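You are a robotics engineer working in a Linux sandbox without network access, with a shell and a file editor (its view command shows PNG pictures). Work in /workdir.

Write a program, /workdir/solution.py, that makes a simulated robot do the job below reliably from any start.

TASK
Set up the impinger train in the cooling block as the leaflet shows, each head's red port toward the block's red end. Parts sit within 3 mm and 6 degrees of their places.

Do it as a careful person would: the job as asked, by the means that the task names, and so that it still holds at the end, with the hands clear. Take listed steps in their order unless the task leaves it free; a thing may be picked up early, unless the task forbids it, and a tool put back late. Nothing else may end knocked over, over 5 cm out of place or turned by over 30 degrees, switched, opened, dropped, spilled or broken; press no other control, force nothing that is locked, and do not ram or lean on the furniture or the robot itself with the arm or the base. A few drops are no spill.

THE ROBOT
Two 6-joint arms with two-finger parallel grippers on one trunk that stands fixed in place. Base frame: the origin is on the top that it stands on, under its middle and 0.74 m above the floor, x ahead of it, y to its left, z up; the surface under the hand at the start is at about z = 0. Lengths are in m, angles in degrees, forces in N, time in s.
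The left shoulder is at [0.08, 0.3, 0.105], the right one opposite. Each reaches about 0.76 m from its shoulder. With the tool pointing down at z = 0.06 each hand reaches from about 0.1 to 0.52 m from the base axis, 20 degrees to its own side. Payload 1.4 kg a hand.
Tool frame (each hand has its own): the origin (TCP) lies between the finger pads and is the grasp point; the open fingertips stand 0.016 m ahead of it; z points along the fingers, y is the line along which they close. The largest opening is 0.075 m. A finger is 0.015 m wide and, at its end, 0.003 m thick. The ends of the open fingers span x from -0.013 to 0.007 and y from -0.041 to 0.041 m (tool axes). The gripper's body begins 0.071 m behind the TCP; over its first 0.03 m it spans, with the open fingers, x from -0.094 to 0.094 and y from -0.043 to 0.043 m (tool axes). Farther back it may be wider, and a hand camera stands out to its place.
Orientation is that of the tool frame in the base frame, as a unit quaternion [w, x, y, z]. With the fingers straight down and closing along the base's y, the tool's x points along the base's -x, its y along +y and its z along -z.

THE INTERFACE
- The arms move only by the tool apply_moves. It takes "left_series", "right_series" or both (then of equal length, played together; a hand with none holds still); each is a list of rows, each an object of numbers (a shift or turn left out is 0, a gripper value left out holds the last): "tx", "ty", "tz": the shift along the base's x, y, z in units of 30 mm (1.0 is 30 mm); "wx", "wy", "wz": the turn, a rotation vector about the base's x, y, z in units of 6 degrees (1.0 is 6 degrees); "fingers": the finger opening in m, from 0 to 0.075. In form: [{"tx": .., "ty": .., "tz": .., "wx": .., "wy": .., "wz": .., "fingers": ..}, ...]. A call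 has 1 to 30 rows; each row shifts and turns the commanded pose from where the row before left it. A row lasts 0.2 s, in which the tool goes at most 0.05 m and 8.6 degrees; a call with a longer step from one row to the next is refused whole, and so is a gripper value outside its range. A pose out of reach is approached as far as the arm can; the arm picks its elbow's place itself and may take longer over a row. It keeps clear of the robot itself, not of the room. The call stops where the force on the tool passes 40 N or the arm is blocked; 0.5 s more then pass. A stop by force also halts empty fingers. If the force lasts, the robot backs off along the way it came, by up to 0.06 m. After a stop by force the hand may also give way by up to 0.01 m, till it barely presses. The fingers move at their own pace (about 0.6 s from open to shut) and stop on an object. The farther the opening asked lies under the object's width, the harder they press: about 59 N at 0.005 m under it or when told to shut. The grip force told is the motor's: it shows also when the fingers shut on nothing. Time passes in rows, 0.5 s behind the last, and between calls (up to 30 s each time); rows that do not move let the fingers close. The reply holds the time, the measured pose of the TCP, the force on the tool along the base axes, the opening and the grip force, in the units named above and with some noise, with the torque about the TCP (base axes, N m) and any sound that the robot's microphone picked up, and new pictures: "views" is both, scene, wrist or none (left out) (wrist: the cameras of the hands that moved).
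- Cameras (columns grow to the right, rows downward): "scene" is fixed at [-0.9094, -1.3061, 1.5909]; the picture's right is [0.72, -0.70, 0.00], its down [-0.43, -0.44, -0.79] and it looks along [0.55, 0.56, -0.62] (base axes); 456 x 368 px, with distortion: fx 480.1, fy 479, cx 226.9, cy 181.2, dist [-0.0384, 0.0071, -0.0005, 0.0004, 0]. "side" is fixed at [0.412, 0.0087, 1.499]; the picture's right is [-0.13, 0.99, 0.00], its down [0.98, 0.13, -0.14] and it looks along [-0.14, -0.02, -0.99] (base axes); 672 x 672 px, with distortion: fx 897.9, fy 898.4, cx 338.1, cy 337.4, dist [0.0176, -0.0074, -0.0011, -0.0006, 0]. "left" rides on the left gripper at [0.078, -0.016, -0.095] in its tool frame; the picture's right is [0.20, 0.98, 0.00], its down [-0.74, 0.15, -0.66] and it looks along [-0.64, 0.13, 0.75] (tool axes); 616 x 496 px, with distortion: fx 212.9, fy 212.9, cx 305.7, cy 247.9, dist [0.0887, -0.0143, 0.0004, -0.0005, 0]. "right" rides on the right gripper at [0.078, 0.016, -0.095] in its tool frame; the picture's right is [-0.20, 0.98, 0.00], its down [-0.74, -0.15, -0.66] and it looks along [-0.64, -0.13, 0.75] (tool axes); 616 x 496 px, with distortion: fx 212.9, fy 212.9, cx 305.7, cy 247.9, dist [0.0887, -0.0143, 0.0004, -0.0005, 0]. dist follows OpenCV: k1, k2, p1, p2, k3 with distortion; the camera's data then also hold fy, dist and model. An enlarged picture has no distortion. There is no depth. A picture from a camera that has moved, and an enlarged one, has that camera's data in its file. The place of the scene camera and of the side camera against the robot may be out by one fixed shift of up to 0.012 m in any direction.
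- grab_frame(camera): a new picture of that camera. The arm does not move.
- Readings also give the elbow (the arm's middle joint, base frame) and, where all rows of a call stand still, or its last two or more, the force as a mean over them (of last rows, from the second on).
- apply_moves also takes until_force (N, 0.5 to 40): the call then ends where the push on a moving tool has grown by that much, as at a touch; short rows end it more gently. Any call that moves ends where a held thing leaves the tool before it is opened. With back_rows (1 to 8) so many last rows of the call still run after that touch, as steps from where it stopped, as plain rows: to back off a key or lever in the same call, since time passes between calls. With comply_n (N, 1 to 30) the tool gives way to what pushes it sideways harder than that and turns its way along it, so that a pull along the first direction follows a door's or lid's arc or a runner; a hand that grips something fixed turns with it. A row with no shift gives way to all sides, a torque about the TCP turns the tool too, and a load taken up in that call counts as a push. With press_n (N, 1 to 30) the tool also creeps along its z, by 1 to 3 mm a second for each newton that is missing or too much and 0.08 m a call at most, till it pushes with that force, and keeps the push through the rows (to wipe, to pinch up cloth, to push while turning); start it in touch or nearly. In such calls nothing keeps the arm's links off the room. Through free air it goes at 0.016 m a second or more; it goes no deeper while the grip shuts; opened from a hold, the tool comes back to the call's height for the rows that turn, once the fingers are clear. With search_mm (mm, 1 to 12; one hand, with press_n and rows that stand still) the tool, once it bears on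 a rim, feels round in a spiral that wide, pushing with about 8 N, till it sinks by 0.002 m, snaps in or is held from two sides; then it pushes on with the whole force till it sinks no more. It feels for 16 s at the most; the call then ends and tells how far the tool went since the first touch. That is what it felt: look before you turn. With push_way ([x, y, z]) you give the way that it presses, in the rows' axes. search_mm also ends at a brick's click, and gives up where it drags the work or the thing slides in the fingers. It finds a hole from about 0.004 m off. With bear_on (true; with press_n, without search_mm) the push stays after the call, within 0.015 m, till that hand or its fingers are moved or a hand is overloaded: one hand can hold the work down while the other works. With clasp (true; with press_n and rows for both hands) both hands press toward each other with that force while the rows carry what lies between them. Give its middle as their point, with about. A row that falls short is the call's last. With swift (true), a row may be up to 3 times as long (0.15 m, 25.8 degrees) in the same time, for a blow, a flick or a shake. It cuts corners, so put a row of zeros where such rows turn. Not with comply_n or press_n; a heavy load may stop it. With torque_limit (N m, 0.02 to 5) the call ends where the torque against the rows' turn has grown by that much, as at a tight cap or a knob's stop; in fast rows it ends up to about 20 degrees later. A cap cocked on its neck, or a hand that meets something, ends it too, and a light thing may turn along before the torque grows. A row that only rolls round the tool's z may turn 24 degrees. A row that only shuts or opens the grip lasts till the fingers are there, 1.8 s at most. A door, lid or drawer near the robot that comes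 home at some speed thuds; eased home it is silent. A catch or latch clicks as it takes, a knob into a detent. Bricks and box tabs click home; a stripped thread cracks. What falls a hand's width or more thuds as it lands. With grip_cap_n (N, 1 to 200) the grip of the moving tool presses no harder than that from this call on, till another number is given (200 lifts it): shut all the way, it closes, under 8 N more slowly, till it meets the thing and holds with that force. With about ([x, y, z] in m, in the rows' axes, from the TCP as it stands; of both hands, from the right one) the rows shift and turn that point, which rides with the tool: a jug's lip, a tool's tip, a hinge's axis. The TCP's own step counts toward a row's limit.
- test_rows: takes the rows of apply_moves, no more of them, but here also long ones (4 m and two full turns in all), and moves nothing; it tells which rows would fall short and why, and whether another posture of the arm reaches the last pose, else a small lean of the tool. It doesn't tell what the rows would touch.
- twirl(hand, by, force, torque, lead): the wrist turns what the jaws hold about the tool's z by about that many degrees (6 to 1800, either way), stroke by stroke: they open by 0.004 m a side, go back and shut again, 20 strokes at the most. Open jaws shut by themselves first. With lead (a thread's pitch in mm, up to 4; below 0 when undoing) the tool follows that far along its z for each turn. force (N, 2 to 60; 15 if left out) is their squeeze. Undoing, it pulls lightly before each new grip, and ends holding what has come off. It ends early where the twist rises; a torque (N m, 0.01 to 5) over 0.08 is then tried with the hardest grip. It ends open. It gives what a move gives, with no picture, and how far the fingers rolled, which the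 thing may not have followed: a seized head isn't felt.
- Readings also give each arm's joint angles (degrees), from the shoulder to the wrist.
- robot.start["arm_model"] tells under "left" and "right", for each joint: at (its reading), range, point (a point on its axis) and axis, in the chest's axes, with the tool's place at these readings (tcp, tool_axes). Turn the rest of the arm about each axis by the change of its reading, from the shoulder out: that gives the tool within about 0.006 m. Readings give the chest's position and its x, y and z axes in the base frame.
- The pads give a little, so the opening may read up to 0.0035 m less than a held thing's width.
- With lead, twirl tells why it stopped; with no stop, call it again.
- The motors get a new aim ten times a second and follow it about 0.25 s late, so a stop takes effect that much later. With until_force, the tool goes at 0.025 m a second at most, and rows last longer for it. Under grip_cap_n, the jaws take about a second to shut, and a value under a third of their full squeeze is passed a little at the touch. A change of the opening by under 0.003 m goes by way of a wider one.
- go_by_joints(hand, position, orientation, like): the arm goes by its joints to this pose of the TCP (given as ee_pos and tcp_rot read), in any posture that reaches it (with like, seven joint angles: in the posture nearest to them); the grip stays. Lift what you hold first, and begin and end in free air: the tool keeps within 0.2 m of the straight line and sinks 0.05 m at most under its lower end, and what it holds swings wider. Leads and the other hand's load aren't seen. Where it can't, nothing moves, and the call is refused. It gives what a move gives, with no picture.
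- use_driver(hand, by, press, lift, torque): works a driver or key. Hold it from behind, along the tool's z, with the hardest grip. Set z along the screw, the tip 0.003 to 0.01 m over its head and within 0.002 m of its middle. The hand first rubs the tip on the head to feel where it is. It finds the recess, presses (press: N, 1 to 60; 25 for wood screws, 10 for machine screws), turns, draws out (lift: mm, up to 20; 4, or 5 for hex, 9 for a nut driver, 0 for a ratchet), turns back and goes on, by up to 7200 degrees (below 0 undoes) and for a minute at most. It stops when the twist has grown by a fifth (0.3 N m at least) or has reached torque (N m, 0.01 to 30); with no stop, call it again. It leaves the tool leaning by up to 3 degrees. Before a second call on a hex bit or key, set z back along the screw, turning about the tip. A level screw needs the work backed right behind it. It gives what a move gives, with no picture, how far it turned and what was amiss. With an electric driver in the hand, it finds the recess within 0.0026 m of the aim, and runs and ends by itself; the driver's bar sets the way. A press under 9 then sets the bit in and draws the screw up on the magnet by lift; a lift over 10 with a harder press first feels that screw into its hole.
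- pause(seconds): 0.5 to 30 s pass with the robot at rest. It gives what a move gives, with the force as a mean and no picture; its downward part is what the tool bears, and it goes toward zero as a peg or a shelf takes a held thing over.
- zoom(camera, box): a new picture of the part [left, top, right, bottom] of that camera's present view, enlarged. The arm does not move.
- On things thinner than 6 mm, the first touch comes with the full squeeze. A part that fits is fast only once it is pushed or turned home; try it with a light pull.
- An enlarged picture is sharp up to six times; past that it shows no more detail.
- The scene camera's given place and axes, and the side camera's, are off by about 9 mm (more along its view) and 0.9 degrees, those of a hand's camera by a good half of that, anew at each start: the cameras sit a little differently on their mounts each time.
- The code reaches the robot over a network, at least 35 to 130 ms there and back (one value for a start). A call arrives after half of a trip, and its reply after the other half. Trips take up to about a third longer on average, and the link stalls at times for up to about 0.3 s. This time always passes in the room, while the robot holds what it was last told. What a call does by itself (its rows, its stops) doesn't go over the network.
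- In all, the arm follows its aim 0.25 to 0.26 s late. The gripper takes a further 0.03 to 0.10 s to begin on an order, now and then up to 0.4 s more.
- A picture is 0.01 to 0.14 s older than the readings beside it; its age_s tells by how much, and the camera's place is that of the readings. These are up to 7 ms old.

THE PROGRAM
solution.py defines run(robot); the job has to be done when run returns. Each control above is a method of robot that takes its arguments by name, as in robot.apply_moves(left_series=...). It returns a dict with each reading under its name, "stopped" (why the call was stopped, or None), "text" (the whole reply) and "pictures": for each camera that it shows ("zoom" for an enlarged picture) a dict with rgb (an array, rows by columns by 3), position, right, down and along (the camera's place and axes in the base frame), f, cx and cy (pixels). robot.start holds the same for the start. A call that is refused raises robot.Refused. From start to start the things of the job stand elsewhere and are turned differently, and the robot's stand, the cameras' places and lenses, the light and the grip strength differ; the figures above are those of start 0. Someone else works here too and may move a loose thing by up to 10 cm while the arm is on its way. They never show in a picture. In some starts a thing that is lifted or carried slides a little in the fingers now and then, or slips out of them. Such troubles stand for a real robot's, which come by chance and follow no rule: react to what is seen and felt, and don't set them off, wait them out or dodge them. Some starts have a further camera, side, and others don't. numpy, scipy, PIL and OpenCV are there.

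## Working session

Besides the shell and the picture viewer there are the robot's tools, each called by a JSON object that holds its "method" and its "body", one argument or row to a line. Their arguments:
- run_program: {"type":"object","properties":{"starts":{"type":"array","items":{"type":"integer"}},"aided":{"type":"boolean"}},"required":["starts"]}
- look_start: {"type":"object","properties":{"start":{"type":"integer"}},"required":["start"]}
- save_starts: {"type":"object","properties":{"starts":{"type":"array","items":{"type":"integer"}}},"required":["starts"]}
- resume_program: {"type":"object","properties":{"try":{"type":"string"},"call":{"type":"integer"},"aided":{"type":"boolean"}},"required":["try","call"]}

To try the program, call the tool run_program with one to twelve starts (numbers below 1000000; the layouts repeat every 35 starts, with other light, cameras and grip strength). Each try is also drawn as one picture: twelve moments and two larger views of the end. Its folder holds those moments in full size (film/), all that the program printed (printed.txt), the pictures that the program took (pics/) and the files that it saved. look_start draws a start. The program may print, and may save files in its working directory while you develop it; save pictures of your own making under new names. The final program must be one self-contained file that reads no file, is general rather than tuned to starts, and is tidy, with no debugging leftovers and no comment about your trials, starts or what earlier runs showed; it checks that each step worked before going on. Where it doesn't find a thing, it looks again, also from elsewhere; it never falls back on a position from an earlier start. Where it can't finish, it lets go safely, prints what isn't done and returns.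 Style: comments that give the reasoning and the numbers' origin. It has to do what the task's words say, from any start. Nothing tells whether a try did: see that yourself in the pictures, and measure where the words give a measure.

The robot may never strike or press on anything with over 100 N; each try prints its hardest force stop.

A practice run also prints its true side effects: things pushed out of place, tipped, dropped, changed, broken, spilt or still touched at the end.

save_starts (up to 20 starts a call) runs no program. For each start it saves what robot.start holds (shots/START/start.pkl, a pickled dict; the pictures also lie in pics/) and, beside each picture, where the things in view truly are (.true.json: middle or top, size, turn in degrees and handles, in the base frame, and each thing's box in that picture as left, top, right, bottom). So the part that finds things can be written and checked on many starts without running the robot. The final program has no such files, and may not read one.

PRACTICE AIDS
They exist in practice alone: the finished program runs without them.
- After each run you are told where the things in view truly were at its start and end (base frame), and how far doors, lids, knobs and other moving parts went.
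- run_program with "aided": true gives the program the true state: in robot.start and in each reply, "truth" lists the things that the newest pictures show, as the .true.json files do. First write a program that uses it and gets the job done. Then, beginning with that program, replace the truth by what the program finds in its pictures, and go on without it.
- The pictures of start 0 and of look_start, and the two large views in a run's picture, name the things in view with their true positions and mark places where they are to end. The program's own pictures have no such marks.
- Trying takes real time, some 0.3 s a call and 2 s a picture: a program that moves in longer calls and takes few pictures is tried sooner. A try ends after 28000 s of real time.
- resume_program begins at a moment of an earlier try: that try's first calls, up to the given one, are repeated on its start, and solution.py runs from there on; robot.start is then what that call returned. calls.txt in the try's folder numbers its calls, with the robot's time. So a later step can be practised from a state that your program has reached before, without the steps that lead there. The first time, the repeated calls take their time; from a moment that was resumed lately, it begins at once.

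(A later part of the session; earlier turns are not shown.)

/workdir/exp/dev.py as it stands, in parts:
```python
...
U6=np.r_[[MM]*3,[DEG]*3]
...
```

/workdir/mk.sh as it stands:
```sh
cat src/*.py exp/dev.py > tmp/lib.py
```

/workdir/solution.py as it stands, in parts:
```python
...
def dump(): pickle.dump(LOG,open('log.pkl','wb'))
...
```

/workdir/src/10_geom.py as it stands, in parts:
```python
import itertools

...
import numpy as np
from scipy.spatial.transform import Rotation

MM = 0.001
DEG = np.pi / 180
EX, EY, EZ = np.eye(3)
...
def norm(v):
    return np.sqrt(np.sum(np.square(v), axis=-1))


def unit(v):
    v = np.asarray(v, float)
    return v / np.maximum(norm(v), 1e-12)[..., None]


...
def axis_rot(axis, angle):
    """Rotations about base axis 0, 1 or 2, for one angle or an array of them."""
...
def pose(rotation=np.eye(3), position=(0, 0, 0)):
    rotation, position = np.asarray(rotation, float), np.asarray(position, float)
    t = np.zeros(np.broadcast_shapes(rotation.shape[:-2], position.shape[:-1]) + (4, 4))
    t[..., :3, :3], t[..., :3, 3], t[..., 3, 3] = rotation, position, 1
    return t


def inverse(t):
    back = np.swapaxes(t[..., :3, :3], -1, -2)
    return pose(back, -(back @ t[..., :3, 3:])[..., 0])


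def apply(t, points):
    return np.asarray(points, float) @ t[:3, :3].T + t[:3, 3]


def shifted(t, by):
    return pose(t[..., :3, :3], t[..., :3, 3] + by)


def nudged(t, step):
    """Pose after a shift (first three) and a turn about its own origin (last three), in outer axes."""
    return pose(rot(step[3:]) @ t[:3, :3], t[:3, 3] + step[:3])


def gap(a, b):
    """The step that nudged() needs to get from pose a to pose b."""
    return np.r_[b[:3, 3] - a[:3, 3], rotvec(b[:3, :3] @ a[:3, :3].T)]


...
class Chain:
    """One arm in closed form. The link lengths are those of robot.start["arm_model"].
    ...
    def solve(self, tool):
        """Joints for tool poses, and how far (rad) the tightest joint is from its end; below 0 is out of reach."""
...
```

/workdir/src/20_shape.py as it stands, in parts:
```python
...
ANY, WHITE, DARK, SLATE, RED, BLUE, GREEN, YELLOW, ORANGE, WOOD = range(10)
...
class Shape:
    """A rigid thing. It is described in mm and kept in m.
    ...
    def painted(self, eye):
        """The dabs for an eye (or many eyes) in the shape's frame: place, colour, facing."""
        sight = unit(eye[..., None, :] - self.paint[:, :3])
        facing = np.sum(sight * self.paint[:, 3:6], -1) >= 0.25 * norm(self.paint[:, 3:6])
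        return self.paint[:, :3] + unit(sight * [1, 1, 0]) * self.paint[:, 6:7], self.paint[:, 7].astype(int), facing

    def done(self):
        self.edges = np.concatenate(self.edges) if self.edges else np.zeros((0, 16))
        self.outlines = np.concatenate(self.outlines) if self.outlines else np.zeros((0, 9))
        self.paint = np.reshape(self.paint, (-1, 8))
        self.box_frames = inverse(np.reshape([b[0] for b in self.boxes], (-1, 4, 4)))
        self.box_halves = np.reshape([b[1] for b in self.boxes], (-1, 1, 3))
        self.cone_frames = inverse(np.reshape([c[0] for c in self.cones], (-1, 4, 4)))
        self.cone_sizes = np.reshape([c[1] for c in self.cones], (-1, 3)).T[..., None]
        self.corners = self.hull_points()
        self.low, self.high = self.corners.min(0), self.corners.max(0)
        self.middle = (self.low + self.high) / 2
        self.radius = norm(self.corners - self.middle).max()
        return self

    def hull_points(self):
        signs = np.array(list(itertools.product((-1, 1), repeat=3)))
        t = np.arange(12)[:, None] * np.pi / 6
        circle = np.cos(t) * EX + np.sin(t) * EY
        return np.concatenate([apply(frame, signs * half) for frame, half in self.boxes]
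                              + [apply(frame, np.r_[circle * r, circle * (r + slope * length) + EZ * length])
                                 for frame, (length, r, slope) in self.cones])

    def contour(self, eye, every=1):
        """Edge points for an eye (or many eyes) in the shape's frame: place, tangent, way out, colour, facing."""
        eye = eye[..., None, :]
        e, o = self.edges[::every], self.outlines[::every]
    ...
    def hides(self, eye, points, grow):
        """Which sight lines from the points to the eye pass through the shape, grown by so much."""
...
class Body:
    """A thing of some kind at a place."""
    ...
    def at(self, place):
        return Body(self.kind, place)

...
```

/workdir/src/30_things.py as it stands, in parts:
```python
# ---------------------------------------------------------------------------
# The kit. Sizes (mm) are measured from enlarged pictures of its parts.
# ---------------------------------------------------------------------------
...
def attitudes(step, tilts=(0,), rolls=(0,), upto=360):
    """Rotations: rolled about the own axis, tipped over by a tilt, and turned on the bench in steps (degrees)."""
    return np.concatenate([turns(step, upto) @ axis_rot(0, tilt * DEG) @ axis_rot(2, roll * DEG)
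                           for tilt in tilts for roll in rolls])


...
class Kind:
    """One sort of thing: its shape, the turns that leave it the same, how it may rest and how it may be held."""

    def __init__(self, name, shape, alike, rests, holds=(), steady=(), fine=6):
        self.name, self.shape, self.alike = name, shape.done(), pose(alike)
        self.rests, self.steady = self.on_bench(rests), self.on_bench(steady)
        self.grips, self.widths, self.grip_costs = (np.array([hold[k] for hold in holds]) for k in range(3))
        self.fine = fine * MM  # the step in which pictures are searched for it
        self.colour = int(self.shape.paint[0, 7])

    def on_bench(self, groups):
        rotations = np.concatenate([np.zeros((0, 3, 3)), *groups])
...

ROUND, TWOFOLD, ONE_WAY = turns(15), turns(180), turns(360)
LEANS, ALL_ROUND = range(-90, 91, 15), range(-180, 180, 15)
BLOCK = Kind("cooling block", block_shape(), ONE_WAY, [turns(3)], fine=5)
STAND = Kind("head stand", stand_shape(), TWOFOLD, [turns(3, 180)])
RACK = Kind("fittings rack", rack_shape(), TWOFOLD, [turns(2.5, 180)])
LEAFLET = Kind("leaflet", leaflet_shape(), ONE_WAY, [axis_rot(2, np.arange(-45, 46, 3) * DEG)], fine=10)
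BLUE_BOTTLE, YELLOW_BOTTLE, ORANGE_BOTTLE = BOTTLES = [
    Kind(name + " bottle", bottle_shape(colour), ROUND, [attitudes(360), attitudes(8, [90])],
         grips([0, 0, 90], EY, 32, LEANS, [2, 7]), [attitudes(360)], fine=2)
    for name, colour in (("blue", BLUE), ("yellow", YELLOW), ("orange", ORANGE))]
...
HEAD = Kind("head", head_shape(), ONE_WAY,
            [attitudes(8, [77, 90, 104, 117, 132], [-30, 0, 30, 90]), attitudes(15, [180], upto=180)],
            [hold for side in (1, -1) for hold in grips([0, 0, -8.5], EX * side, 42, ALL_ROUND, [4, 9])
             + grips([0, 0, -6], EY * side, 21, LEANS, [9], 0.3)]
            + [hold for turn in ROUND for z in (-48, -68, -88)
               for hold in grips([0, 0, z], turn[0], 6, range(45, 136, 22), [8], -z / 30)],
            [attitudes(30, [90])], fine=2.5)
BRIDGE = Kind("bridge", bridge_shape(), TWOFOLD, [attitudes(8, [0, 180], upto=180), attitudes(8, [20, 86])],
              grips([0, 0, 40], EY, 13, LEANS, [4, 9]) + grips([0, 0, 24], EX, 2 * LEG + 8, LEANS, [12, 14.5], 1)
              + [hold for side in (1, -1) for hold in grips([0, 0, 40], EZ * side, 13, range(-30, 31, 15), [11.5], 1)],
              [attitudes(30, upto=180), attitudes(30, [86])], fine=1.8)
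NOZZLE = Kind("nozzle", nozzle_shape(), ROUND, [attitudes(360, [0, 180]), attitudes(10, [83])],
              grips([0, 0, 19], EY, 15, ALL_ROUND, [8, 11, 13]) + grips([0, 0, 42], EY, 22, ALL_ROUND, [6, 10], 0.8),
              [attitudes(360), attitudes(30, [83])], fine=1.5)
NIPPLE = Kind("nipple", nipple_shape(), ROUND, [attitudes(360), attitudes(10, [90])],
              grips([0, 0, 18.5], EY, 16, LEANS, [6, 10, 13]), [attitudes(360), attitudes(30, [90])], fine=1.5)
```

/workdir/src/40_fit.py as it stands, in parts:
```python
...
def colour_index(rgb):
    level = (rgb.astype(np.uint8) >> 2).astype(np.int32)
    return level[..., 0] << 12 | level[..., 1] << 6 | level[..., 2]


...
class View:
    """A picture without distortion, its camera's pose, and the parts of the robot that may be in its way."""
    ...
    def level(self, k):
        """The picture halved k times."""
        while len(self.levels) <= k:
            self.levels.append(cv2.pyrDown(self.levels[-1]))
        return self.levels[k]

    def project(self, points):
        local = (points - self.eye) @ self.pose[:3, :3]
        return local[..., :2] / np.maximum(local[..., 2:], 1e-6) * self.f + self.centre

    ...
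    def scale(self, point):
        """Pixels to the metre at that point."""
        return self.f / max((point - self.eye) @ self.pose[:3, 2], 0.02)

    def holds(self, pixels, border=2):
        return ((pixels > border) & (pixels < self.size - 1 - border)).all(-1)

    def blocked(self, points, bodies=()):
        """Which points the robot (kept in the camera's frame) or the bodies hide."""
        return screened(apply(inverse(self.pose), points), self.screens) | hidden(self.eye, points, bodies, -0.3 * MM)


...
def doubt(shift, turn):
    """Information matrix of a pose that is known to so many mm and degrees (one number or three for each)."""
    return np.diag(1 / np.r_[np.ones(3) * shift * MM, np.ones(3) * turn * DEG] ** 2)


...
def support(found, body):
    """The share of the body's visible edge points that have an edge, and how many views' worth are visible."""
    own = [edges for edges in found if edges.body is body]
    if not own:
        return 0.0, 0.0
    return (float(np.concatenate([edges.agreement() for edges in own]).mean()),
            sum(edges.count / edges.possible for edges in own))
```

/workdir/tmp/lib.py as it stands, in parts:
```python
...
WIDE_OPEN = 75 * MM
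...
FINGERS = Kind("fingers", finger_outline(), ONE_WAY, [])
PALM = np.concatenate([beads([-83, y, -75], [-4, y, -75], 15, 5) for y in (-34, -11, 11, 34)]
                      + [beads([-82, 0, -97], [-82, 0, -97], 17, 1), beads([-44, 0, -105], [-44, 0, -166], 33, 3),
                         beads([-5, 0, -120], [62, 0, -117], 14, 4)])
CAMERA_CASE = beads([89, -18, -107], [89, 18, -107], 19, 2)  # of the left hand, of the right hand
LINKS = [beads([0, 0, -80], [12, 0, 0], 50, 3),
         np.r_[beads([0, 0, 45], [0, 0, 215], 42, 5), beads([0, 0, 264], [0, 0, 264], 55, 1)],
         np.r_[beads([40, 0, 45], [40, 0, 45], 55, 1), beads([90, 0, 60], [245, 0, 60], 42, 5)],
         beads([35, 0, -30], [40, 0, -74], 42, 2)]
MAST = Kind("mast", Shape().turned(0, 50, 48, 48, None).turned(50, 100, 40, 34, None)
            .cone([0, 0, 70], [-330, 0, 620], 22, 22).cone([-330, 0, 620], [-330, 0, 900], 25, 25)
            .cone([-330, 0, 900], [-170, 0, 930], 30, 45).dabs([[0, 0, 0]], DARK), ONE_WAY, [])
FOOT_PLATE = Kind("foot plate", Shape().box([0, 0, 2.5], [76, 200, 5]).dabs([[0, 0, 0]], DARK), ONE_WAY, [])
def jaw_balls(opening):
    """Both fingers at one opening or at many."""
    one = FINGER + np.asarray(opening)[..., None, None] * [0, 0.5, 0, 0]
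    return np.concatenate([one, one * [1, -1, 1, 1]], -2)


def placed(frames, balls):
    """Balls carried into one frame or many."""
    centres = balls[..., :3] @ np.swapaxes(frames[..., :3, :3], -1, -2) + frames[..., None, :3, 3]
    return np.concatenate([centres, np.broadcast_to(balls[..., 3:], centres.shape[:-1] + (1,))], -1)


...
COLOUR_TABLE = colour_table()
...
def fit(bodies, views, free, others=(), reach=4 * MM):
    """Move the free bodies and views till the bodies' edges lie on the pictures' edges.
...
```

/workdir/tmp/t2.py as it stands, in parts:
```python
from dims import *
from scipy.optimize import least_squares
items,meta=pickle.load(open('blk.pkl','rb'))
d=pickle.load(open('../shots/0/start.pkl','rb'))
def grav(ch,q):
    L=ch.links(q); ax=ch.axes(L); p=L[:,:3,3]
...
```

```bash
cd /workdir && cat > src/45_search.py <<'E'


# ---------------------------------------------------------------------------
# Searching a picture for a thing
# ---------------------------------------------------------------------------

def white_balance(rgb):
    """Channel gains that make the room's grey things grey and give the bench its usual brightness."""
    pixels = cv2.pyrDown(rgb).reshape(-1, 3).astype(float)
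    pixels = pixels[(pixels.max(1) < 245) & (pixels.min(1) > 25)]
    gains = np.ones(3)
    for limit in (0.3, 0.22, 0.15):
        even = pixels * gains
        grey = pixels[np.ptp(even, axis=1) < limit * even.max(1)]
        if len(grey) > 50:
            gains = grey.mean() / grey.mean(0)
    even = pixels * gains
    bench = even[even[:, 0] > 1.4 * even[:, 2], 0]
    return gains * (np.clip(160 / np.median(bench), 0.8, 1.8) if len(bench) > 50 else 1)


def grid(size, step=1):
    return np.stack(np.meshgrid(np.arange(0, size[0], step), np.arange(0, size[1], step)), -1)


def at_height(view, rays, z):
    return view.eye + rays * ((z - view.eye[2]) / np.minimum(rays[..., 2], -0.05))[..., None]


class Clues:
    """A picture shrunk to two pixels a search step: its colours, its edges' directions, and what known things cover."""
    HEIGHTS = np.array([3, 11, 18, 28, 38, 55, 75, 94, 103, 130]) * MM

    def __init__(self, view, spot, step, known):
        shrink = min(1.0, 2 / (step * view.scale(spot)))
        image = cv2.resize(view.level(0), None, fx=shrink, fy=shrink, interpolation=cv2.INTER_AREA)
        self.view = View(image, view.f * shrink, (view.centre + 0.5) * shrink - 0.5, view.pose)
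        self.colours = colour_index(image)
        shades = image.astype(np.float32)
        shades = 2 * shades - shades.mean(-1, keepdims=True)
        dx, dy = cv2.Sobel(shades, -1, 1, 0) / 8, cv2.Sobel(shades, -1, 0, 1) / 8
        xx, xy, yy = (dx * dx).mean(-1), (dx * dy).mean(-1), (dy * dy).mean(-1)
        # With doubled angles, an edge counts for a line along it and against one across it.
        self.grain = [cv2.GaussianBlur(part / (xx + yy + 4 ** 2), (0, 0), 0.8) for part in (yy - xx, -2 * xy)]
        # Below this height a pixel's line of sight is behind something known.
        rays = self.view.rays(grid(self.view.size, 2) + 0.5)
        cover = np.zeros(rays.shape[:2], np.float32)
        for z in self.HEIGHTS:
            still = cover >= cover.max() if z == self.HEIGHTS[0] else still
            still[still] = view.blocked(at_height(view, rays[still], z), known)
            cover[still] = z
        self.cover = np.repeat(np.repeat(cover, 2, 0), 2, 1)[:image.shape[0], :image.shape[1]].copy()
        self.cover[[0, -1]] = self.cover[:, [0, -1]] = 1

    def suits(self, colour):
        return COLOUR_TABLE[colour][self.colours]

    def lookup(self, local):
        """Flat pixel numbers of points given in the camera's frame."""
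        zoom = np.float32(self.view.f) / np.maximum(local[..., 2], 1e-3)
        column, row = (np.clip(local[..., k] * zoom + np.float32(self.view.centre[k] + 0.5), 0,
                               self.view.size[k] - 1).astype(np.int32) for k in (0, 1))
        return row * int(self.view.size[0]) + column


def guesses(kind, view, spot, span, floors, known, count):
    """The likeliest distinct poses of a thing that rests within a span of the spot, on one of the floors.

    Every pixel of its colour is tried as the place of each of its first two
    dabs, in every resting pose. The other dabs weed these out; edges rank the rest.
    """
    clues = Clues(view, spot, kind.fine, known)
    shape, turn = kind.shape, kind.rests[:, :3, :3]
    eyes = (view.eye - spot) @ turn + shape.middle
    to_camera = np.swapaxes(turn, 1, 2) @ view.pose[:3, :3]

    def laid(points):
        heights = np.einsum("rkj,rj->rk", points, turn[:, 2]) + kind.rests[:, 2, 3:]
        return (points @ to_camera).astype(np.float32), heights.astype(np.float32)

    dabs, colours, _ = shape.painted(eyes)
    all_round = np.flatnonzero(norm(shape.paint[:, 3:6]) == 0)
    dabs, dab_heights = laid(dabs)
    suits = {colour: cv2.dilate(clues.suits(colour), np.ones((3, 3))).ravel() for colour in set(colours[all_round])}
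    points, tangents, _, _, facing = shape.contour(eyes, 3)
    chosen = np.argsort(-1.0 * facing - np.arange(facing.shape[1]) * 0.618 % 1, axis=1)[:, :72, None]
    (points, heights), (tangents, _) = (laid(np.take_along_axis(a, chosen, 1)) for a in (points, tangents))
    cover, (straight, slanted) = clues.cover.ravel(), (part.ravel() for part in clues.grain)

    def ranked(rays, below, anchor, floor):
        ray, rest = np.nonzero(dab_heights[:, anchor] + floor + 3 * MM > below[:, None])
        far = (dab_heights[rest, anchor] + floor - view.eye[2]) / rays[ray, 2]
        origin = (rays @ view.pose[:3, :3])[ray].astype(np.float32) * far[:, None].astype(np.float32) - dabs[rest, anchor]
        score = np.zeros(len(rest), np.float32)
        for k in all_round[all_round != anchor]:
            pixel = clues.lookup(origin + dabs[rest, k])
            unseen = cover[pixel] > dab_heights[rest, k] + floor
            score -= np.where(unseen, 1.2 / len(all_round), 1 - suits[colours[k]][pixel])
            keep = score > -max(0.95, 0.25 * len(all_round))
            origin, rest, score = origin[keep], rest[keep], score[keep]
        for stage, share in ((slice(0, 12), 5), (slice(12, 32), 4), (slice(32, 72), 8)):
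            local, along = origin[:, None] + points[rest, stage], tangents[rest, stage]
            pixel = clues.lookup(local)
            du, dv = (along[..., k] * local[..., 2] - along[..., 2] * local[..., k] for k in (0, 1))
            match = (straight[pixel] * (du * du - dv * dv) + slanted[pixel] * 2 * du * dv) / (du * du + dv * dv + 1e-9)
            score += np.where(cover[pixel] > heights[rest, stage] + floor + 3 * MM, 0.15, match).sum(1)
            keep = np.argsort(-score)[:max(200, len(score) // share)]
            origin, rest, score = origin[keep], rest[keep], score[keep]
        return score, pose(turn[rest], apply(view.pose, origin))

    rays, below = clues.view.rays(grid(clues.view.size, 2)), clues.cover[::2, ::2]
    found = [(np.zeros(0), np.zeros((0, 4, 4)))]
    for floor, anchor in itertools.product(floors, (0, 1)):
        off = at_height(view, rays, floor + np.median(dab_heights[:, anchor])) - spot
        use = (clues.suits(colours[anchor])[::2, ::2] > 0.3) & (norm(off[..., :2]) < span) & (rays[..., 2] < -0.1)
        use &= below < floor + dab_heights[:, anchor].max() + 3 * MM
        batches = 1 + use.sum() * len(turn) // 60000  # keeps the arrays small
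        found += [ranked(rays[use][k::batches], below[use][k::batches], anchor, floor) for k in range(min(batches, 25))]
    scores, poses = (np.concatenate(column) for column in zip(*found))
    poses, best = poses[np.argsort(-scores)], []
    probes = np.c_[[shape.middle, shape.middle + EZ * shape.radius], [1, 1]].T
    while len(poses) and len(best) < count:
        best.append(poses[0])
        moved = np.abs((poses - poses[0]) @ probes).max((1, 2))
        rolled = np.abs(poses[:, :3, 0] @ poses[0, :3, 0]) < (0.75 if len(kind.alike) < 3 else -1)
        poses = poses[(moved > 4 * kind.fine) | rolled]
    return [Body(kind, place) for place in best]


def colour_spots(kind, view, middle, half, known):
    """Places within a box of the bench that show the thing's colour, those that nothing known explains first."""
    clues = Clues(view, middle, 4 * MM, known)
    height = apply(kind.rests[0], kind.shape.paint[0, :3])[2]
    places = at_height(view, clues.view.rays(grid(clues.view.size)), max(height, 20 * MM))
    inside = (np.abs(places - middle)[..., :2] < half).all(-1) & (clues.cover < 0.1)
    explained = cv2.dilate(clues.cover, np.ones((5, 5))) > 0
    weight = (clues.suits(kind.colour) * inside * np.where(explained, 0.1, 1)).astype(np.float32)
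    weight = cv2.GaussianBlur(weight, (0, 0), 0.15 * kind.shape.radius * clues.view.scale(middle))
    spots = []
    while weight.max() > 0.06 and len(spots) < 10:
        best = np.unravel_index(weight.argmax(), weight.shape)
        spots.append((places[best], weight[best] > 0.11))
        weight[norm(places - places[best]) < max(0.9 * kind.shape.radius, 30 * MM)] = 0
    return spots


def colour_match(body, views, others):
    """The mean, over the body's colours that can be seen, of how well their dabs show them."""
    seen = {}
    for view in views:
        eye = apply(inverse(body.pose), view.eye)
        places, colours, keep = body.shape.painted(eye)
        faces = body.shape.paint[:, 3:6]
        keep &= (norm(faces) == 0) | ~body.shape.hides(eye, places + faces * MM, 0)
        places = apply(body.pose, places)
        keep &= view.holds(view.project(places), 4) & ~view.blocked(places, [b for b in others if b is not body])
        around = grid((3, 3)).reshape(-1, 2) - 1
        for (u, v), colour in zip(np.round(view.project(places[keep])).astype(int), colours[keep]):
            shades = view.level(0)[v + around[:, 1], u + around[:, 0]]
            seen.setdefault(colour, []).append(COLOUR_TABLE[colour, colour_index(shades)].max())
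    return float(np.mean([np.mean(marks) for marks in seen.values()])) if seen else 0.0
E
cat > src/50_arm.py <<'E'


# ---------------------------------------------------------------------------
# Cameras and arms
# ---------------------------------------------------------------------------

class Trouble(Exception):
    """A step did not work. The job goes on from what can be seen afterwards."""


def squared_up(rotation):
    u, _, v = np.linalg.svd(rotation)
    return u @ v


def told_pose(picture):
    return pose(squared_up(np.transpose([picture[axis] for axis in ("right", "down", "along")])), picture["position"])


class Camera:
    """A camera that is fixed in the room, or one that rides on an arm."""

    def __init__(self, robot, name, arms):
        self.robot, self.name, self.arms = robot, name, arms
        self.arm = next((arm for arm in arms if arm.side == name), None)
        first = robot.start["pictures"][name]
        self.lens = np.array([[first["f"], 0, first["cx"]], [0, first.get("fy", first["f"]), first["cy"]], [0, 0, 1]])
        self.distortion = np.array(first.get("dist", np.zeros(5)), float)
        self.blank, self.gains, self.place = first["rgb"], white_balance(first["rgb"]), told_pose(first)

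    def outlook(self, q=None):
        """What the camera would see (with its arm at q), without taking a picture."""
        postures = [q if arm is self.arm and q is not None else arm.q for arm in self.arms]
        place = self.place
        if self.arm:
            place = self.arm.chain.tool(postures[self.arms.index(self.arm)]) @ self.arm.mount
        robot = np.concatenate([arm.balls(q, arm.opening) for arm, q in zip(self.arms, postures)])
        # An enlarged picture has no distortion, which costs it up to a tenth of the field.
        return View(self.blank, self.lens[0, 0] * (1 + max(self.distortion[0], 0)), self.lens[:2, 2], place, robot)

    def look(self, points):
        """An enlarged picture that takes in these points, or None if they are out of sight."""
        outlook = self.outlook()
        local = apply(inverse(outlook.pose), points)
        flat = np.clip(local / np.maximum(local[:, 2:], 0.01), -1.5, 1.5) * [1, 1, 0] + EZ
        pixels = cv2.projectPoints(flat, np.zeros(3), np.zeros(3), self.lens, self.distortion)[0][:, 0]
        low, high = np.clip([pixels.min(0) - 2, pixels.max(0) + 3], 0, outlook.size)
        if (high - low).min() < 8:
            return None
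        half = outlook.size / 2 * max(((high - low) / outlook.size).max(), 1 / 6)  # six times is as sharp as it gets
        middle = np.clip((low + high) / 2, half, outlook.size - half)
        box = [int(round(edge)) for edge in np.r_[middle - half, middle + half]]
        picture = self.robot.zoom(camera=self.name, box=box)["pictures"]["zoom"]
        rgb = cv2.transform(picture["rgb"], np.diag(self.gains))
        view = View(rgb, picture["f"], (picture["cx"], picture["cy"]), self.place)
        view.screens, view.camera, view.told = outlook.screens, self, told_pose(picture)
        if self.arm:
            view.pose = self.arm.camera_pose(view.told)
        return view


class Arm:
    """An arm in true coordinates: its readings corrected by each joint's slip and by the shift of its foot."""

    def __init__(self, robot, side):
        self.robot, self.side, self.way = robot, side, 1 if side == "left" else -1
        self.told, self.chain = Chain(side, robot.start), Chain(side, robot.start)
        right, along = [0.2029 * self.way, 0.9792, 0], [-0.6430, 0.1333 * self.way, 0.7542]
        self.told_mount = pose(squared_up(np.c_[right, np.cross(along, right), along]), [0.0779, -0.0161 * self.way, -0.0949])
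        self.palm = np.r_[PALM, CAMERA_CASE[:1] if side == "left" else CAMERA_CASE[1:]]
        self.mount, self.load, self.grip = self.told_mount, None, None
        self.correct(np.zeros(6), np.zeros(3))
        self.take_in(robot.start)

    def correct(self, slip, shift):
        self.slip, self.chain.foot = slip, self.told.foot + shift
        self.chain.low, self.chain.high = self.told.low + np.maximum(slip, 0), self.told.high + np.minimum(slip, 0)

    def take_in(self, reply):
        w, x, y, z = reply[self.side + "_tcp_rot"]
        self.reading = pose(Rotation.from_quat([x, y, z, w]).as_matrix(), reply[self.side + "_ee_pos"])
        self.opening = reply[self.side + "_width"]

    @property
    def q(self):
        return self.told.solve(self.reading)[0] + self.slip

    @property
    def tool(self):
        return self.chain.tool(self.q)

    @property
    def parked(self):
        """High up and turned outward, where it hides little of the bench."""
        return np.array([35 * self.way, -10, 85, 78, 0, 0]) * DEG

    def camera_pose(self, told):
        return self.chain.tool(self.told.solve(told @ inverse(self.told_mount))[0] + self.slip) @ self.mount

    def balls(self, q, opening):
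        """The arm's bulk: its links from the foot out, its palm, its fingers."""
        links = self.chain.links(q)
        return np.concatenate([placed(links[..., k, :, :], balls) for k, balls in enumerate(LINKS)]
                              + [placed(links[..., 6, :, :], balls) for balls in (self.palm, jaw_balls(opening))], -2)

    def play(self, postures, opening=None, **options):
        """One row to each posture. Rows count from the present reading, so a miss is made up by the next call."""
        tools = [self.reading, *self.told.tool(np.asarray(postures) - self.slip)]
        steps = [gap(a, b) / np.repeat([30 * MM, 6 * DEG], 3) for a, b in zip(tools, tools[1:])]
        rows = [dict(zip(("tx", "ty", "tz", "wx", "wy", "wz"), step.tolist())) for step in steps]
        if opening is not None:
            rows[0]["fingers"] = float(np.clip(opening, 0, WIDE_OPEN))
        for first in range(0, len(rows), 30):
            reply = self.robot.apply_moves(**{self.side + "_series": rows[first:first + 30]}, **options)
            self.take_in(reply)
            if self.load:
                self.load.pose = self.tool @ inverse(self.grip)
            if reply["stopped"]:
                raise Trouble(f"the {self.side} arm was stopped: {reply['stopped']}")

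    def set_jaws(self, opening, **options):
        self.play([self.q], opening, **options)

    def follow(self, route, opening=None):
        """Go through the postures of a route, slowly at its corners: the arm lags and would cut them."""
        postures = []
        for a, b in zip([self.q, *route], route):
            tools = self.chain.tool(np.linspace(a, b, 11))
            steps = np.array([gap(*pair) for pair in zip(tools, tools[1:])])
            rows = 10 * max(norm(steps[:, :3]).max() / (40 * MM), norm(steps[:, 3:]).max() / (7.5 * DEG))
            paces = np.r_[0.3, 0.65, np.ones(max(0, int(np.ceil(rows - 1.9)))), 0.65, 0.3]
            postures += [a + (b - a) * share for share in np.cumsum(paces) / paces.sum()]
        self.play(postures, opening)

    def slide(self, target, pace=8 * MM):
        """Go straight to a tool pose."""
        start = self.tool
        step = gap(start, target)
        rows = int(np.ceil(max(norm(step[:3]) / pace, norm(step[3:]) / (3 * DEG), 0.1)))
        postures, room = self.chain.solve(np.array([nudged(start, step * (k + 1) / rows) for k in range(rows)]))
        if room[-1] < 0:
            raise Trouble(f"the {self.side} arm does not reach there")
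        self.play(postures)

    def settle(self, target, within, pace=8 * MM):
        """Slide to a tool pose and make up for what the joints' friction leaves undone."""
        for _ in range(4):
            self.slide(target, pace)
            miss = gap(self.tool, target)
            if norm(miss[:3]) < within and norm(miss[3:]) < 1.5 * DEG:
                return
            if norm(miss[:3]) > 8 * MM:
                raise Trouble(f"something holds the {self.side} hand back")
E
cat > src/55_room.py <<'E'


# ---------------------------------------------------------------------------
# Keeping clear
# ---------------------------------------------------------------------------

FAR = 25 * MM  # clearances are not told apart beyond this


class Bulk:
    """Balls as an obstacle."""

    def __init__(self, balls):
        self.balls = balls
        self.corners = np.r_[balls[:, :3] - balls[:, 3:], balls[:, :3] + balls[:, 3:]]

    def distance(self, points):
        return (cdist(points, self.balls[:, :3]) - self.balls[:, 3]).min(1)


def slab(low, high):
    """A box (corners in m) to keep out of."""
    shape = Shape().box(np.add(low, high) / (2 * MM), np.subtract(high, low) / MM).dabs([[0, 0, 0]], ANY)
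    return Body(Kind("space", shape, ONE_WAY, []), pose())


def clearance(balls, obstacles):
    """How far each ball is from the nearest obstacle."""
    flat = balls.reshape(-1, 4)
    x, y, z, radius = np.ascontiguousarray(flat.T)
    room = np.full(len(flat), FAR)
    if len(flat):
        reach = radius + FAR
        low, high = np.array([x, y, z]) - reach, np.array([x, y, z]) + reach
        lowest, highest = low.min(1), high.max(1)
        for obstacle in obstacles:
            corners = obstacle.corners
            a, b = corners.min(0), corners.max(0)
            if (highest > a).all() and (lowest < b).all():
                near = np.flatnonzero(((high > a[:, None]) & (low < b[:, None])).all(0))
                if len(near):
                    room[near] = np.minimum(room[near], obstacle.distance(flat[near, :3]) - radius[near])
    return room.reshape(balls.shape[:-1])


class Room:
    """What one arm has to keep clear of: the things, the bench, the other arm and itself."""
    FOOT, ARM = len(LINKS[0]), sum(map(len, LINKS))

    def __init__(self, arm, obstacles):
        self.arm, self.obstacles = arm, obstacles

    def for_arm(self, q, opening):
        """The arm's least clearance from the things and from the bench, for each posture."""
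        balls = self.arm.balls(q, opening)
        hand, column = balls[:, self.ARM::2], balls[:, :self.FOOT + 5]
        own = norm(hand[:, :, None, :3] - column[:, None, :, :3]) - hand[:, :, None, 3] - column[:, None, :, 3]
        balls = balls[:, self.FOOT + 1:]
        return (np.minimum(clearance(balls, self.obstacles).min(1), own.min((1, 2))),
                (balls[..., 2] - balls[..., 3]).min(1))

    def for_load(self, kind, poses):
        balls = placed(poses, kind.shape.balls)
        return np.minimum(clearance(balls, self.obstacles), balls[..., 2] - balls[..., 3]).min(-1)

    def on_way(self, q, opening):
        room = np.minimum(*self.for_arm(q, opening))
        if self.arm.load:
            room = np.minimum(room, self.for_load(self.arm.load.kind, self.arm.chain.tool(q) @ inverse(self.arm.grip)))
        return room

    def route(self, goal, opening, rng):
        """Postures that lead from the present one to the goal, or None.

        It is the shortest way through a scatter of postures whose links are
        checked only when they would be used. It keeps 18 mm from everything,
        except that it may open up gradually from a tight start or goal.
        """
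        chain, ends = self.arm.chain, np.array([self.arm.q, goal])
        lever = np.array([0.45, 0.45, 0.35, 0.25, 0.18, 0.14])  # m that the hand sweeps for a radian of each joint
        tight = self.on_way(ends, opening) - 1 * MM

        def free(q):
            needed = np.minimum(18 * MM, (tight + 0.15 * cdist(q * lever, ends * lever)).min(1))
            return (self.on_way(q, opening) > needed) & (chain.solve(chain.tool(q))[1] > -1 * DEG)

        def passable(a, b):
            return free(np.linspace(a, b, 3 + int(norm((b - a) * lever) / (12 * MM)))[1:-1]).all()

        if passable(*ends):
            return [goal]
        for spread in (0.05, 0.09, 0.14):
            between = ends[0] + np.clip(rng.uniform(-0.4, 1.4, (240, 1)), 0, 1) * (ends[1] - ends[0])
            between += rng.normal(size=(240, 6)) * rng.uniform(0.1, 1, (240, 1)) * spread / lever
            between[:, 1] -= rng.uniform(0, 6 * spread, 240)  # leaning the shoulder back lifts the hand
            between = np.clip(between, chain.low + 4 * DEG, chain.high - 4 * DEG)
            nodes = np.r_[ends, between[free(between)]]
            lengths, checked = cdist(nodes * lever, nodes * lever) + 0.04, set()
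            for _ in range(150):
                before = dijkstra(lengths, indices=1, return_predecessors=True)[1]
                if before[0] < 0:
                    break
                way = [0]
                while way[-1] != 1:
                    way.append(before[way[-1]])
                for a, b in zip(way, way[1:]):
                    if (a, b) not in checked and not passable(nodes[a], nodes[b]):
                        lengths[a, b] = lengths[b, a] = np.inf
                        break
                    checked.add((a, b))
                else:
                    return list(nodes[way[1:]])
        return None
E
cat > src/60_bench.py <<'E'


# ---------------------------------------------------------------------------
# The bench: what is known to lie where, and how to find out
# ---------------------------------------------------------------------------

def around(points, margin):
    signs = np.r_[np.eye(3), -np.eye(3)]
    return (np.reshape(points, (-1, 1, 3)) + signs * margin).reshape(-1, 3)


def levelled(place):
    """The pose stood upright on the bench."""
    return pose(axis_rot(2, np.arctan2(place[1, 0], place[0, 0])), place[:3, 3] * [1, 1, 0])


class Bench:
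    """The arms, the cameras and the things. Its frame is the base frame with z = 0 exactly under the block."""

    def __init__(self, robot):
        self.rng = np.random.default_rng(0)
        self.arms = [Arm(robot, side) for side in ("left", "right")]
        names = [name for name in ("side", "scene", "left", "right") if name in robot.start["pictures"]]
        self.cameras = [Camera(robot, name, self.arms) for name in names]
        self.things = [Body(MAST, pose())] + [Body(FOOT_PLATE, pose(position=arm.told.foot * [1, 1, 0])) for arm in self.arms]
        # Till the things are found, stay above the tallest of them (a bottle) and near the robot.
        self.unknown = [slab([-1, -2, -1], [2, 2, 0.115]), slab([0.46, -2, -1], [2, 2, 0.3])]
        self.block, self.vantages = None, []

    def camera_of(self, arm):
        return next(camera for camera in self.cameras if camera.arm is arm)

    def others(self, *bodies):
        return [thing for thing in self.things if thing not in bodies]

    def room(self, arm, things=None, other_parked=False):
        other = self.arms[arm is self.arms[0]]
        balls = other.balls(other.parked if other_parked else other.q, other.opening)
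        balls = np.r_[balls[:Room.ARM], balls[Room.ARM::3]] + [0, 0, 0, 25 * MM]
        return Room(arm, (self.others(arm.load) if things is None else things) + self.unknown + [Bulk(balls)])

    def travel(self, arm, goal, opening=None):
        """Bring an arm to a posture by a free route."""
        for _ in range(3):
            if np.abs(arm.q - goal).max() < 1.5 * DEG:
                return
            route = self.room(arm).route(goal, arm.opening if opening is None else opening, self.rng)
            if route is None:
                raise Trouble(f"no free way for the {arm.side} arm")
            arm.follow(route, opening)
        if np.abs(arm.q - goal).max() > 3 * DEG:
            raise Trouble(f"the {arm.side} arm does not get there")

    def take_vantage(self, arm, points, near, far, subjects=()):
        """Move a hand's camera to where it sees the points, from a side that it has not seen them from."""
        camera, middle = self.camera_of(arm), points.mean(0)
        bearing = np.arctan2(*(middle - arm.chain.foot)[1::-1])
        q = self.rng.uniform([-50, -35, 40, -10, -50, -105], [50, 55, 135, 82, 50, 105], (20000, 6)) * DEG
        q[:, 0] += np.clip(bearing, -1.2, 1.2)
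        tools = arm.chain.tool(q)
        places = tools @ arm.mount
        local = np.einsum("nij,nki->nkj", places[:, :3, :3], points[::1 + len(points) // 12] - places[:, None, :3, 3])
        across, down = (local[..., k] / np.maximum(local[..., 2], 1e-3) for k in (0, 1))
        sight = places[:, :3, 3] - middle
        # The fingers fill the picture from a fifth of the focal length above its middle downward.
        good = ((np.abs(across) < 1.15) & (down > -0.95) & (down < -0.2)).mean(1)
        good *= (norm(sight) > near) & (norm(sight) < far) & (unit(sight)[:, 2] > 0.5)
        good *= (arm.chain.solve(tools)[1] > 5 * DEG) & (tools[:, 2, 3] > 0.05)
        merit = 4 * good - 0.25 * np.abs(q - arm.q).max(1)
        earlier = [(place, posture) for owner, place, posture, spot in self.vantages
                   if owner is arm and norm(spot - middle) < 0.1]
        if earlier:
            merit += np.min([np.minimum(norm(places[:, :3, 3] - place) / 0.3, 0.7) + np.minimum(norm(q - posture), 1.6) / 2
                             for place, posture in earlier], axis=0)
        best = np.argsort(-merit)[:min(300, (good > 0.4).sum())]
        best = best[self.room(arm).on_way(q[best], arm.opening) > 20 * MM][:25]
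        shown = [1 - camera.outlook(q[k]).blocked(points, self.others(*subjects)).mean() for k in best]
        for k in best[np.argsort(-merit[best] - 4 * np.array(shown))][:3]:
            route = self.room(arm).route(q[k], arm.opening, self.rng)
            if route:
                self.vantages.append((arm, places[k, :3, 3], q[k], middle))
                arm.follow(route)
                return True
        return False

    # -- Calibration ---------------------------------------------------------

    def find_mount(self, arm):
        """Where the hand's camera truly sits, from the outline of its open fingers."""
        view = self.camera_of(arm).look(apply(arm.tool, around(FINGERS.shape.edges[:, :3] * [1, 0.8, 1], 6 * MM)))
        view.pose, view.screens = arm.told_mount, np.zeros((0, 4))
        tries = [Body(FINGERS, pose(position=shift)) for shift in [np.zeros(3), *around(np.zeros(3), 6 * MM)]]
        shares = [support(fit([body], [view], {body: doubt(6, 0.5)}, reach=10 * MM)[0], body)[0] for body in tries]
        NOTE("mount", arm.side, max(shares), gap(pose(), tries[np.argmax(shares)].pose) / U6)
        if max(shares) > 0.7:
            arm.mount = inverse(tries[np.argmax(shares)].pose) @ arm.told_mount
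        return max(shares) > 0.7

    def sight_block(self, camera, spot, span):
        """The block as one camera sees it, with the view; or None."""
        view = camera.look(around(self.block.corners, span - 0.15) if self.block else spot + grid((3, 3)).reshape(-1, 2) @ [EX * 0.3, EY * span] - [0.3, span, 0])
        if view is None:
            return None
        # A camera that is not yet calibrated puts the bench at a wrong height.
        for floors in ([0], [-25 * MM, -12 * MM, 12 * MM, 25 * MM]):
            for body in guesses(BLOCK, view, spot, span, floors, [], 3):
                share, amount = support(fit([body], [view], {body: doubt(25, 4)}, reach=12 * MM)[0], body)
                NOTE("block", camera.name, share, amount, SHOW(view, [body], "block"))
                if share > 0.55 and amount > 0.6 and colour_match(body, [view], []) > 0.5:
                    return body, view
        return None

    def calibrate(self):
        """Find the block, then learn from pictures of it how the arms and cameras are truly placed."""
        for arm in self.arms:
            # The wrist is near the end of its range: lean the tool outward as it rises.
            outward = unit((arm.tool[:3, 3] - arm.chain.foot) * [1, 1, 0])
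            arm.slide(nudged(arm.tool, np.r_[EZ * 0.06 - outward * 0.03, np.cross(outward, EZ) * 0.2]), 20 * MM)
            arm.follow([arm.parked], WIDE_OPEN)
        for camera in self.cameras + self.cameras[-2:] * 3:
            spot = np.array([0.35, 0, 0.04])
            if camera.arm:
                spot[1] = self.rng.uniform(-0.1, 0.3) * camera.arm.way
                self.take_vantage(camera.arm, around(spot, 0.12), 0.3, 0.6)
            seen = self.sight_block(camera, spot, 0.7)
            if seen:
                break
        else:
            raise Trouble("the cooling block is not to be seen")
        self.block = seen[0].at(levelled(seen[0].pose))
        self.things.append(self.block)
        sightings = []
        for arm in self.arms:
            mounted, count = self.find_mount(arm), 0
            for _ in range(14):
                reach = norm(self.block.middle - arm.chain.foot)
                if count < 6 and self.take_vantage(arm, self.block.corners[1:8:2], 0.2, max(0.36, reach - 0.25), [self.block]):
                    mounted = mounted or self.find_mount(arm)
                    seen = self.sight_block(self.camera_of(arm), self.block.middle, 0.17 if count else 0.2)
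                    if seen:
                        sightings.append((arm, seen[1].told, inverse(seen[1].pose) @ seen[0].pose))
                        self.adjust(sightings)
                        count += 1
            if count < 4 or not mounted:
                raise Trouble(f"the {arm.side} arm could not be calibrated")
            self.travel(arm, arm.parked)
        for camera in self.cameras[:-2]:
            seen = self.sight_block(camera, self.block.middle, 0.21)
            if seen:
                body, view = seen
                view.pose = shifted(view.pose, self.block.middle - body.middle)
                fit([self.block], [view], {view: doubt(20, 1.5)}, reach=8 * MM)
                NOTE("fixed", camera.name, gap(camera.place, view.pose) / U6)
                camera.place = view.pose
            else:
                self.cameras.remove(camera)

    def adjust(self, sightings):
        """Fit the joints' slips, the feet's shifts and the block's place to all sightings of the block."""
        first = self.block.pose
        usual = np.r_[np.repeat([0.7 * DEG, 3 * DEG], 3)]  # the wrist's joints are the soft ones

        def misfits(x):
            self.block.pose = nudged(first, np.r_[x[18:20], 0, 0, 0, x[20]])
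            rows = []
            for arm, own in zip(self.arms, (x[:9], x[9:18])):
                arm.correct(own[:6], own[6:])
                # In the middle of its range, the hand is where it is read to within some millimetres.
                q = np.array([0, 25, 75, 80, 0, 0]) * DEG
                rows += [own[:6] / usual, gap(arm.told.tool(q), arm.chain.tool(q + arm.slip))[:3] / (4 * MM)]
            for arm, told, seen in sightings:
                tool = arm.camera_pose(told) @ inverse(arm.mount)
                rows.append(gap(tool, self.block.pose @ inverse(arm.mount @ seen)) / np.repeat([1 * MM, 0.25 * DEG], 3))
            return np.concatenate(rows)

        begin = np.concatenate([np.r_[arm.slip, arm.chain.foot - arm.told.foot] for arm in self.arms] + [np.zeros(3)])
        left = misfits(least_squares(misfits, begin, x_scale=0.01, loss="soft_l1", f_scale=2, ftol=1e-4, max_nfev=30).x)
        NOTE("adjust", len(sightings), np.sqrt(np.mean(left[18:].reshape(-1, 6) ** 2, 0)), self.block.pose[:3, 3] / MM)

    # -- Measuring and searching ---------------------------------------------

    def shown(self, view, body):
        """The share of a body's outline that a camera has in sight."""
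        points = apply(body.pose, body.shape.contour(apply(inverse(body.pose), view.eye), 4)[0])
        return (view.holds(view.project(points)) & ~view.blocked(points, self.others(body))).mean()

    def views_of(self, bodies, count, margin=8 * MM, skip=()):
        """Enlarged pictures of the bodies from the cameras that see them best as they stand."""
        worth = {}
        for camera in self.cameras:
            outlook = camera.outlook()
            share = min(self.shown(outlook, body) for body in bodies)
            if camera not in skip and share > 0.3:
                worth[camera] = share * min(outlook.scale(bodies[0].middle), 700)
        points = around(np.concatenate([body.corners for body in bodies]), margin)
        views = [camera.look(points) for camera in sorted(worth, key=worth.get, reverse=True)[:count]]
        return [view for view in views if view]

    def merit(self, body, views, found):
        """How sure it is that the body lies as fitted: about 0.7 if it does, under 0.4 if not."""
        share, amount = support(found, body)
        return share * min(1, amount / 0.6) ** 0.5 * (0.3 + 0.7 * min(1, colour_match(body, views, self.things) / 0.6))

    def best_fit(self, options, views, reach):
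        """Fit each of some poses of a thing to the views: the best one and its merit."""
        places, results = [view.pose for view in views], [(0.0, None)]
        for body in options:
            free = {view: doubt(1.5, 0.1) for view in views[1:]} | {body: doubt(8, 15)}
            found, _ = fit([body], views, free, self.things, reach)
            results.append((self.merit(body, views, found), body))
            for view, place in zip(views, places):
                view.pose = place
        return max(results, key=lambda result: result[0])

    def examine(self, kind, camera, spot):
        """Look closely at a spot for a thing of this kind, and take it in if it is there."""
        span = 1.5 * kind.shape.radius + 10 * MM
        view = camera.look(around(spot, span + 10 * MM))
        if view is None:
            return None
        sight = np.linspace(spot, at_height(view, unit(spot - view.eye), 0.13), 14)
        floors = [0] + [thing.corners[:, 2].max() for thing in self.things
                        if thing.kind in (BLOCK, RACK, STAND) and thing.distance(sight).min() < 0.5 * kind.shape.radius]
        merit, body = self.best_fit(guesses(kind, view, spot, span, floors, self.things, 5), [view], 2 * kind.fine)
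        NOTE("examine", kind.name, camera.name, spot / MM, merit, body and SHOW(view, [body], "%.2f" % merit, self.things))
        if merit < 0.3:
            return None
        views = [view] + self.views_of([body], 2, 12 * MM, skip=[camera])
        merit, body = self.best_fit([body.at(body.pose @ twin) for twin in kind.twins], views, 5 * MM)
        NOTE("  then", merit, [v.camera.name for v in views], body and [SHOW(v, [body], "+%.2f" % merit, self.things) for v in views])
        if merit < 0.42 or body.corners[:, 2].min() < -8 * MM:
            return None
        if clearance(np.r_[body.middle, 0][None], self.things)[0] < -2 * MM:
            return None
        self.things.append(body)
        return body

    def scan(self, camera, middle, wanted, thorough):
        """Search a stretch of the bench with one camera, and strike what it finds off the wanted kinds."""
        half = np.array([0.36, 0.24])
        view = camera.look(middle + (grid((3, 3)).reshape(-1, 2) - 1) * (half + 0.03) @ [EX, EY])
        for kind in dict.fromkeys(wanted) if view else ():
            for spot, strange in colour_spots(kind, view, middle, half, self.things):
                sight = np.linspace(spot * [1, 1, 0.2], at_height(view, unit(spot - view.eye), 0.1), 20)
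                taken = any(thing.distance(sight).min() < 4 * MM for thing in self.things
                            if thing.kind in PARTS and (thing.kind.colour == kind.colour or kind is HEAD))
                if kind in wanted and (strange or thorough) and not taken and self.examine(kind, camera, spot):
                    wanted.remove(kind)

    def find_fixture(self, kind, camera, spot):
        view = camera.look(around(spot, 0.42))
        if view is None:
            return False
        options = guesses(kind, view, spot, 0.45, [0], self.things, 4)
        merits = [self.merit(body, [view], fit([body], [view], {body: doubt([20, 20, 1], [0.2, 0.2, 10])},
                                               self.things, 2 * kind.fine)[0]) for body in options]
        NOTE("fixture", kind.name, camera.name, np.array(merits), options and SHOW(view, [options[np.argmax(merits)]], "%.2f" % max(merits), self.things))
        if max(merits, default=0) < 0.42:
            return False
        self.things.append(options[np.argmax(merits)])
        return True

    def search(self, wanted, rounds=2):
        """Look for the wanted kinds all over the bench, from ever new places. Returns those not found."""
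        wanted = list(wanted)
        stretches = [np.array([0.32, self.block.middle[1] + 0.36 * k, 0]) for k in (0, -1, 1)]
        for thorough in [False] + [True] * (rounds - 1):
            for camera, middle in itertools.product(self.cameras, stretches):
                if wanted and (camera.arm is None or self.take_vantage(camera.arm, around(middle, 0.15)[[0, 1, 3, 4]], 0.3, 0.55)):
                    self.scan(camera, middle, wanted, thorough)
        return wanted
E
python3 - <<'E'
p='/workdir/src/10_geom.py'; s=open(p).read()
s=s.replace("from scipy.spatial.transform import Rotation","from scipy.optimize import least_squares\nfrom scipy.sparse.csgraph import dijkstra\nfrom scipy.spatial.distance import cdist\nfrom scipy.spatial.transform import Rotation")
open(p,'w').write(s)
p='/workdir/src/20_shape.py'; s=open(p).read()
s=s.replace('''        self.radius = norm(self.corners - self.middle).max()
        return self
''','''        self.radius = norm(self.corners - self.middle).max()
        return self

    @functools.cached_property
    def balls(self):
        """The shape as something that is carried: its corners some millimetres apart, and balls along its rods."""
        apart = np.triu(cdist(self.corners, self.corners) < 2.5 * MM, 1)
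        keep = np.ones(len(apart), bool)
        for k in range(len(apart)):
            keep &= ~(apart[k] & keep[k])
        rods = [np.r_[apply(frame, EZ * z), r] for frame, (length, r, _) in self.cones
                for z in np.arange(r, length - r, max(r, 5 * MM))]
        return np.r_[np.c_[self.corners[keep], np.zeros(keep.sum())], np.reshape(rods, (-1, 4))]
''')
open(p,'w').write(s)
p='/workdir/src/10_geom.py'; s=open(p).read().replace("import itertools","import functools\nimport itertools"); open(p,'w').write(s)
p='/workdir/src/30_things.py'; s=open(p).read()
s=s.replace("holds=(), steady=(), fine=6):","holds=(), steady=(), fine=6, twin=None):").replace('''        self.colour = int(self.shape.paint[0, 7])
''','''        self.colour = int(self.shape.paint[0, 7])
        self.twins = [pose()] + ([] if twin is None else [twin])  # poses that are easily taken for each other
''').replace("ROUND, TWOFOLD, ONE_WAY = ",'''def end_for_end(middle):
    return pose(axis_rot(0, np.pi), EZ * 2 * middle * MM)


ROUND, TWOFOLD, ONE_WAY = ''').replace("[attitudes(360)], fine=2)","[attitudes(360)], fine=2, twin=end_for_end(67.5))").replace("fine=2.5)","fine=2.5, twin=pose(TWOFOLD[1]))").replace("attitudes(30, [90])], fine=1.5)","attitudes(30, [90])], fine=1.5,\n              twin=end_for_end(18.5))")
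s+='''# The leaflet's steps in their order: bottles from the red end, heads, bridges, inlet and outlet.
PARTS = [BLUE_BOTTLE, *BOTTLES, *[HEAD] * 4, *[BRIDGE] * 3, NOZZLE, NIPPLE]
'''
open(p,'w').write(s)
E
cat >> exp/dev.py <<'E'
DEV=dict(n=0,robot=None,t0=time.time(),dir='.',t=0,keep=True)
def NOTE(*a):
    with open(DEV['dir']+'/note.txt','a') as f:
        print('%4.0f %4.0f %3.0f c%d'%(DEV['t'],time.time()-DEV['t0'],time.process_time(),DEV.get('calls',0)),*[('%.2f'%x if isinstance(x,float) else x) for x in a],file=f)
KINDS={k.name:k for k in globals().values() if isinstance(k,Kind)}
def pack(bodies): return [(b.kind.name,b.pose) for b in bodies]
def unpack(L): return [Body(KINDS[k],T) for k,T in L]
def SHOW(view,bodies,text='',others=()):
    DEV['n']+=1; n=DEV['n']; d=DEV['dir']+'/v'; os.makedirs(d,exist_ok=True)
    if not hasattr(view,'saved'): view.saved=n; cv2.imwrite(f'{d}/{n}.png',view.level(0)[:,:,::-1],[cv2.IMWRITE_PNG_COMPRESSION,1])
    pickle.dump(dict(pic=view.saved,f=view.f,centre=view.centre,pose=view.pose,screens=view.screens.astype('f4'),cam=view.camera.name,bodies=pack(bodies),others=pack([o for o in others if o not in bodies]),text=text),open(f'{d}/{n}.pkl','wb'))
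    return f'#{n}'
def load(run,n):
    d=glob.glob(f'/workdir/runs/{run}')[0]+'/v'; m=pickle.load(open(f'{d}/{n}.pkl','rb'))
    v=View(cv2.imread(f"{d}/{m['pic']}.png")[:,:,::-1].copy(),m['f'],m['centre'],m['pose']); v.screens=m['screens'].astype(float); v.name=m['cam']
    return v,unpack(m['bodies']),unpack(m['others']),m['text']
def watchdog(seconds):
    import threading,traceback
    main=threading.current_thread().ident
    def bite():
        print('WATCHDOG'); traceback.print_stack(sys._current_frames()[main],file=sys.stdout); sys.stdout.flush(); os._exit(1)
    t=threading.Timer(seconds,bite); t.daemon=True; t.start()
class OutOfTime(BaseException): pass
class Spy:
    """logs every call; ends the run cleanly when real time is up"""
    def __init__(s,robot,limit): s.r=robot; s.start=robot.start; s.Refused=robot.Refused; s.limit=limit; s.f=open('moves.pkl','wb'); watchdog(limit+120); cv2.setNumThreads(1)
    def __getattr__(s,name):
        def call(**kw):
            if time.time()-DEV['t0']>s.limit: raise OutOfTime()
            r=getattr(s.r,name)(**kw); DEV['t']=r.get('t',DEV['t']); DEV['calls']=DEV.get('calls',0)+1; DEV['last']=r
            pickle.dump((name,kw,{k:v for k,v in r.items() if k!='pictures'}),s.f); s.f.flush()
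            return r
        return call
E
cat > exp/e5.py <<'E'
def run(robot):
    robot=Spy(robot,500)
    try:
        bench=Bench(robot)
        NOTE('gains',[c.gains for c in bench.cameras])
        bench.calibrate()
        for a in bench.arms: NOTE(a.side,a.slip/DEG,(a.chain.foot-a.told.foot)/MM)
        for kind in (LEAFLET,RACK,STAND):
            for c in bench.cameras:
                if c.arm: bench.take_vantage(c.arm,around(bench.block.middle,.2)[[0,1,3,4]],.3,.6)
                if bench.find_fixture(kind,c,bench.block.middle): break
        left=bench.search(PARTS)
        NOTE('missing',[k.name for k in left]); print('missing',[k.name for k in left])
    except OutOfTime: print('out of time')
    finally: pickle.dump((pack(bench.things),[(a.slip,a.chain.foot-a.told.foot,a.mount) for a in bench.arms]),open('things.pkl','wb'))
E
cat > build.sh <<'E'
# usage: build.sh exp/eN.py
(echo "import os; os.environ['OPENBLAS_NUM_THREADS']='1'"; cat src/*.py exp/dev.py $1) > solution.py; sh mk.sh; python3 -c "import solution"
E
sh build.sh exp/e5.py; df -h /workdir | tail -1
```

```text
/dev/vda        252G  2.4G   79G   3% /
```

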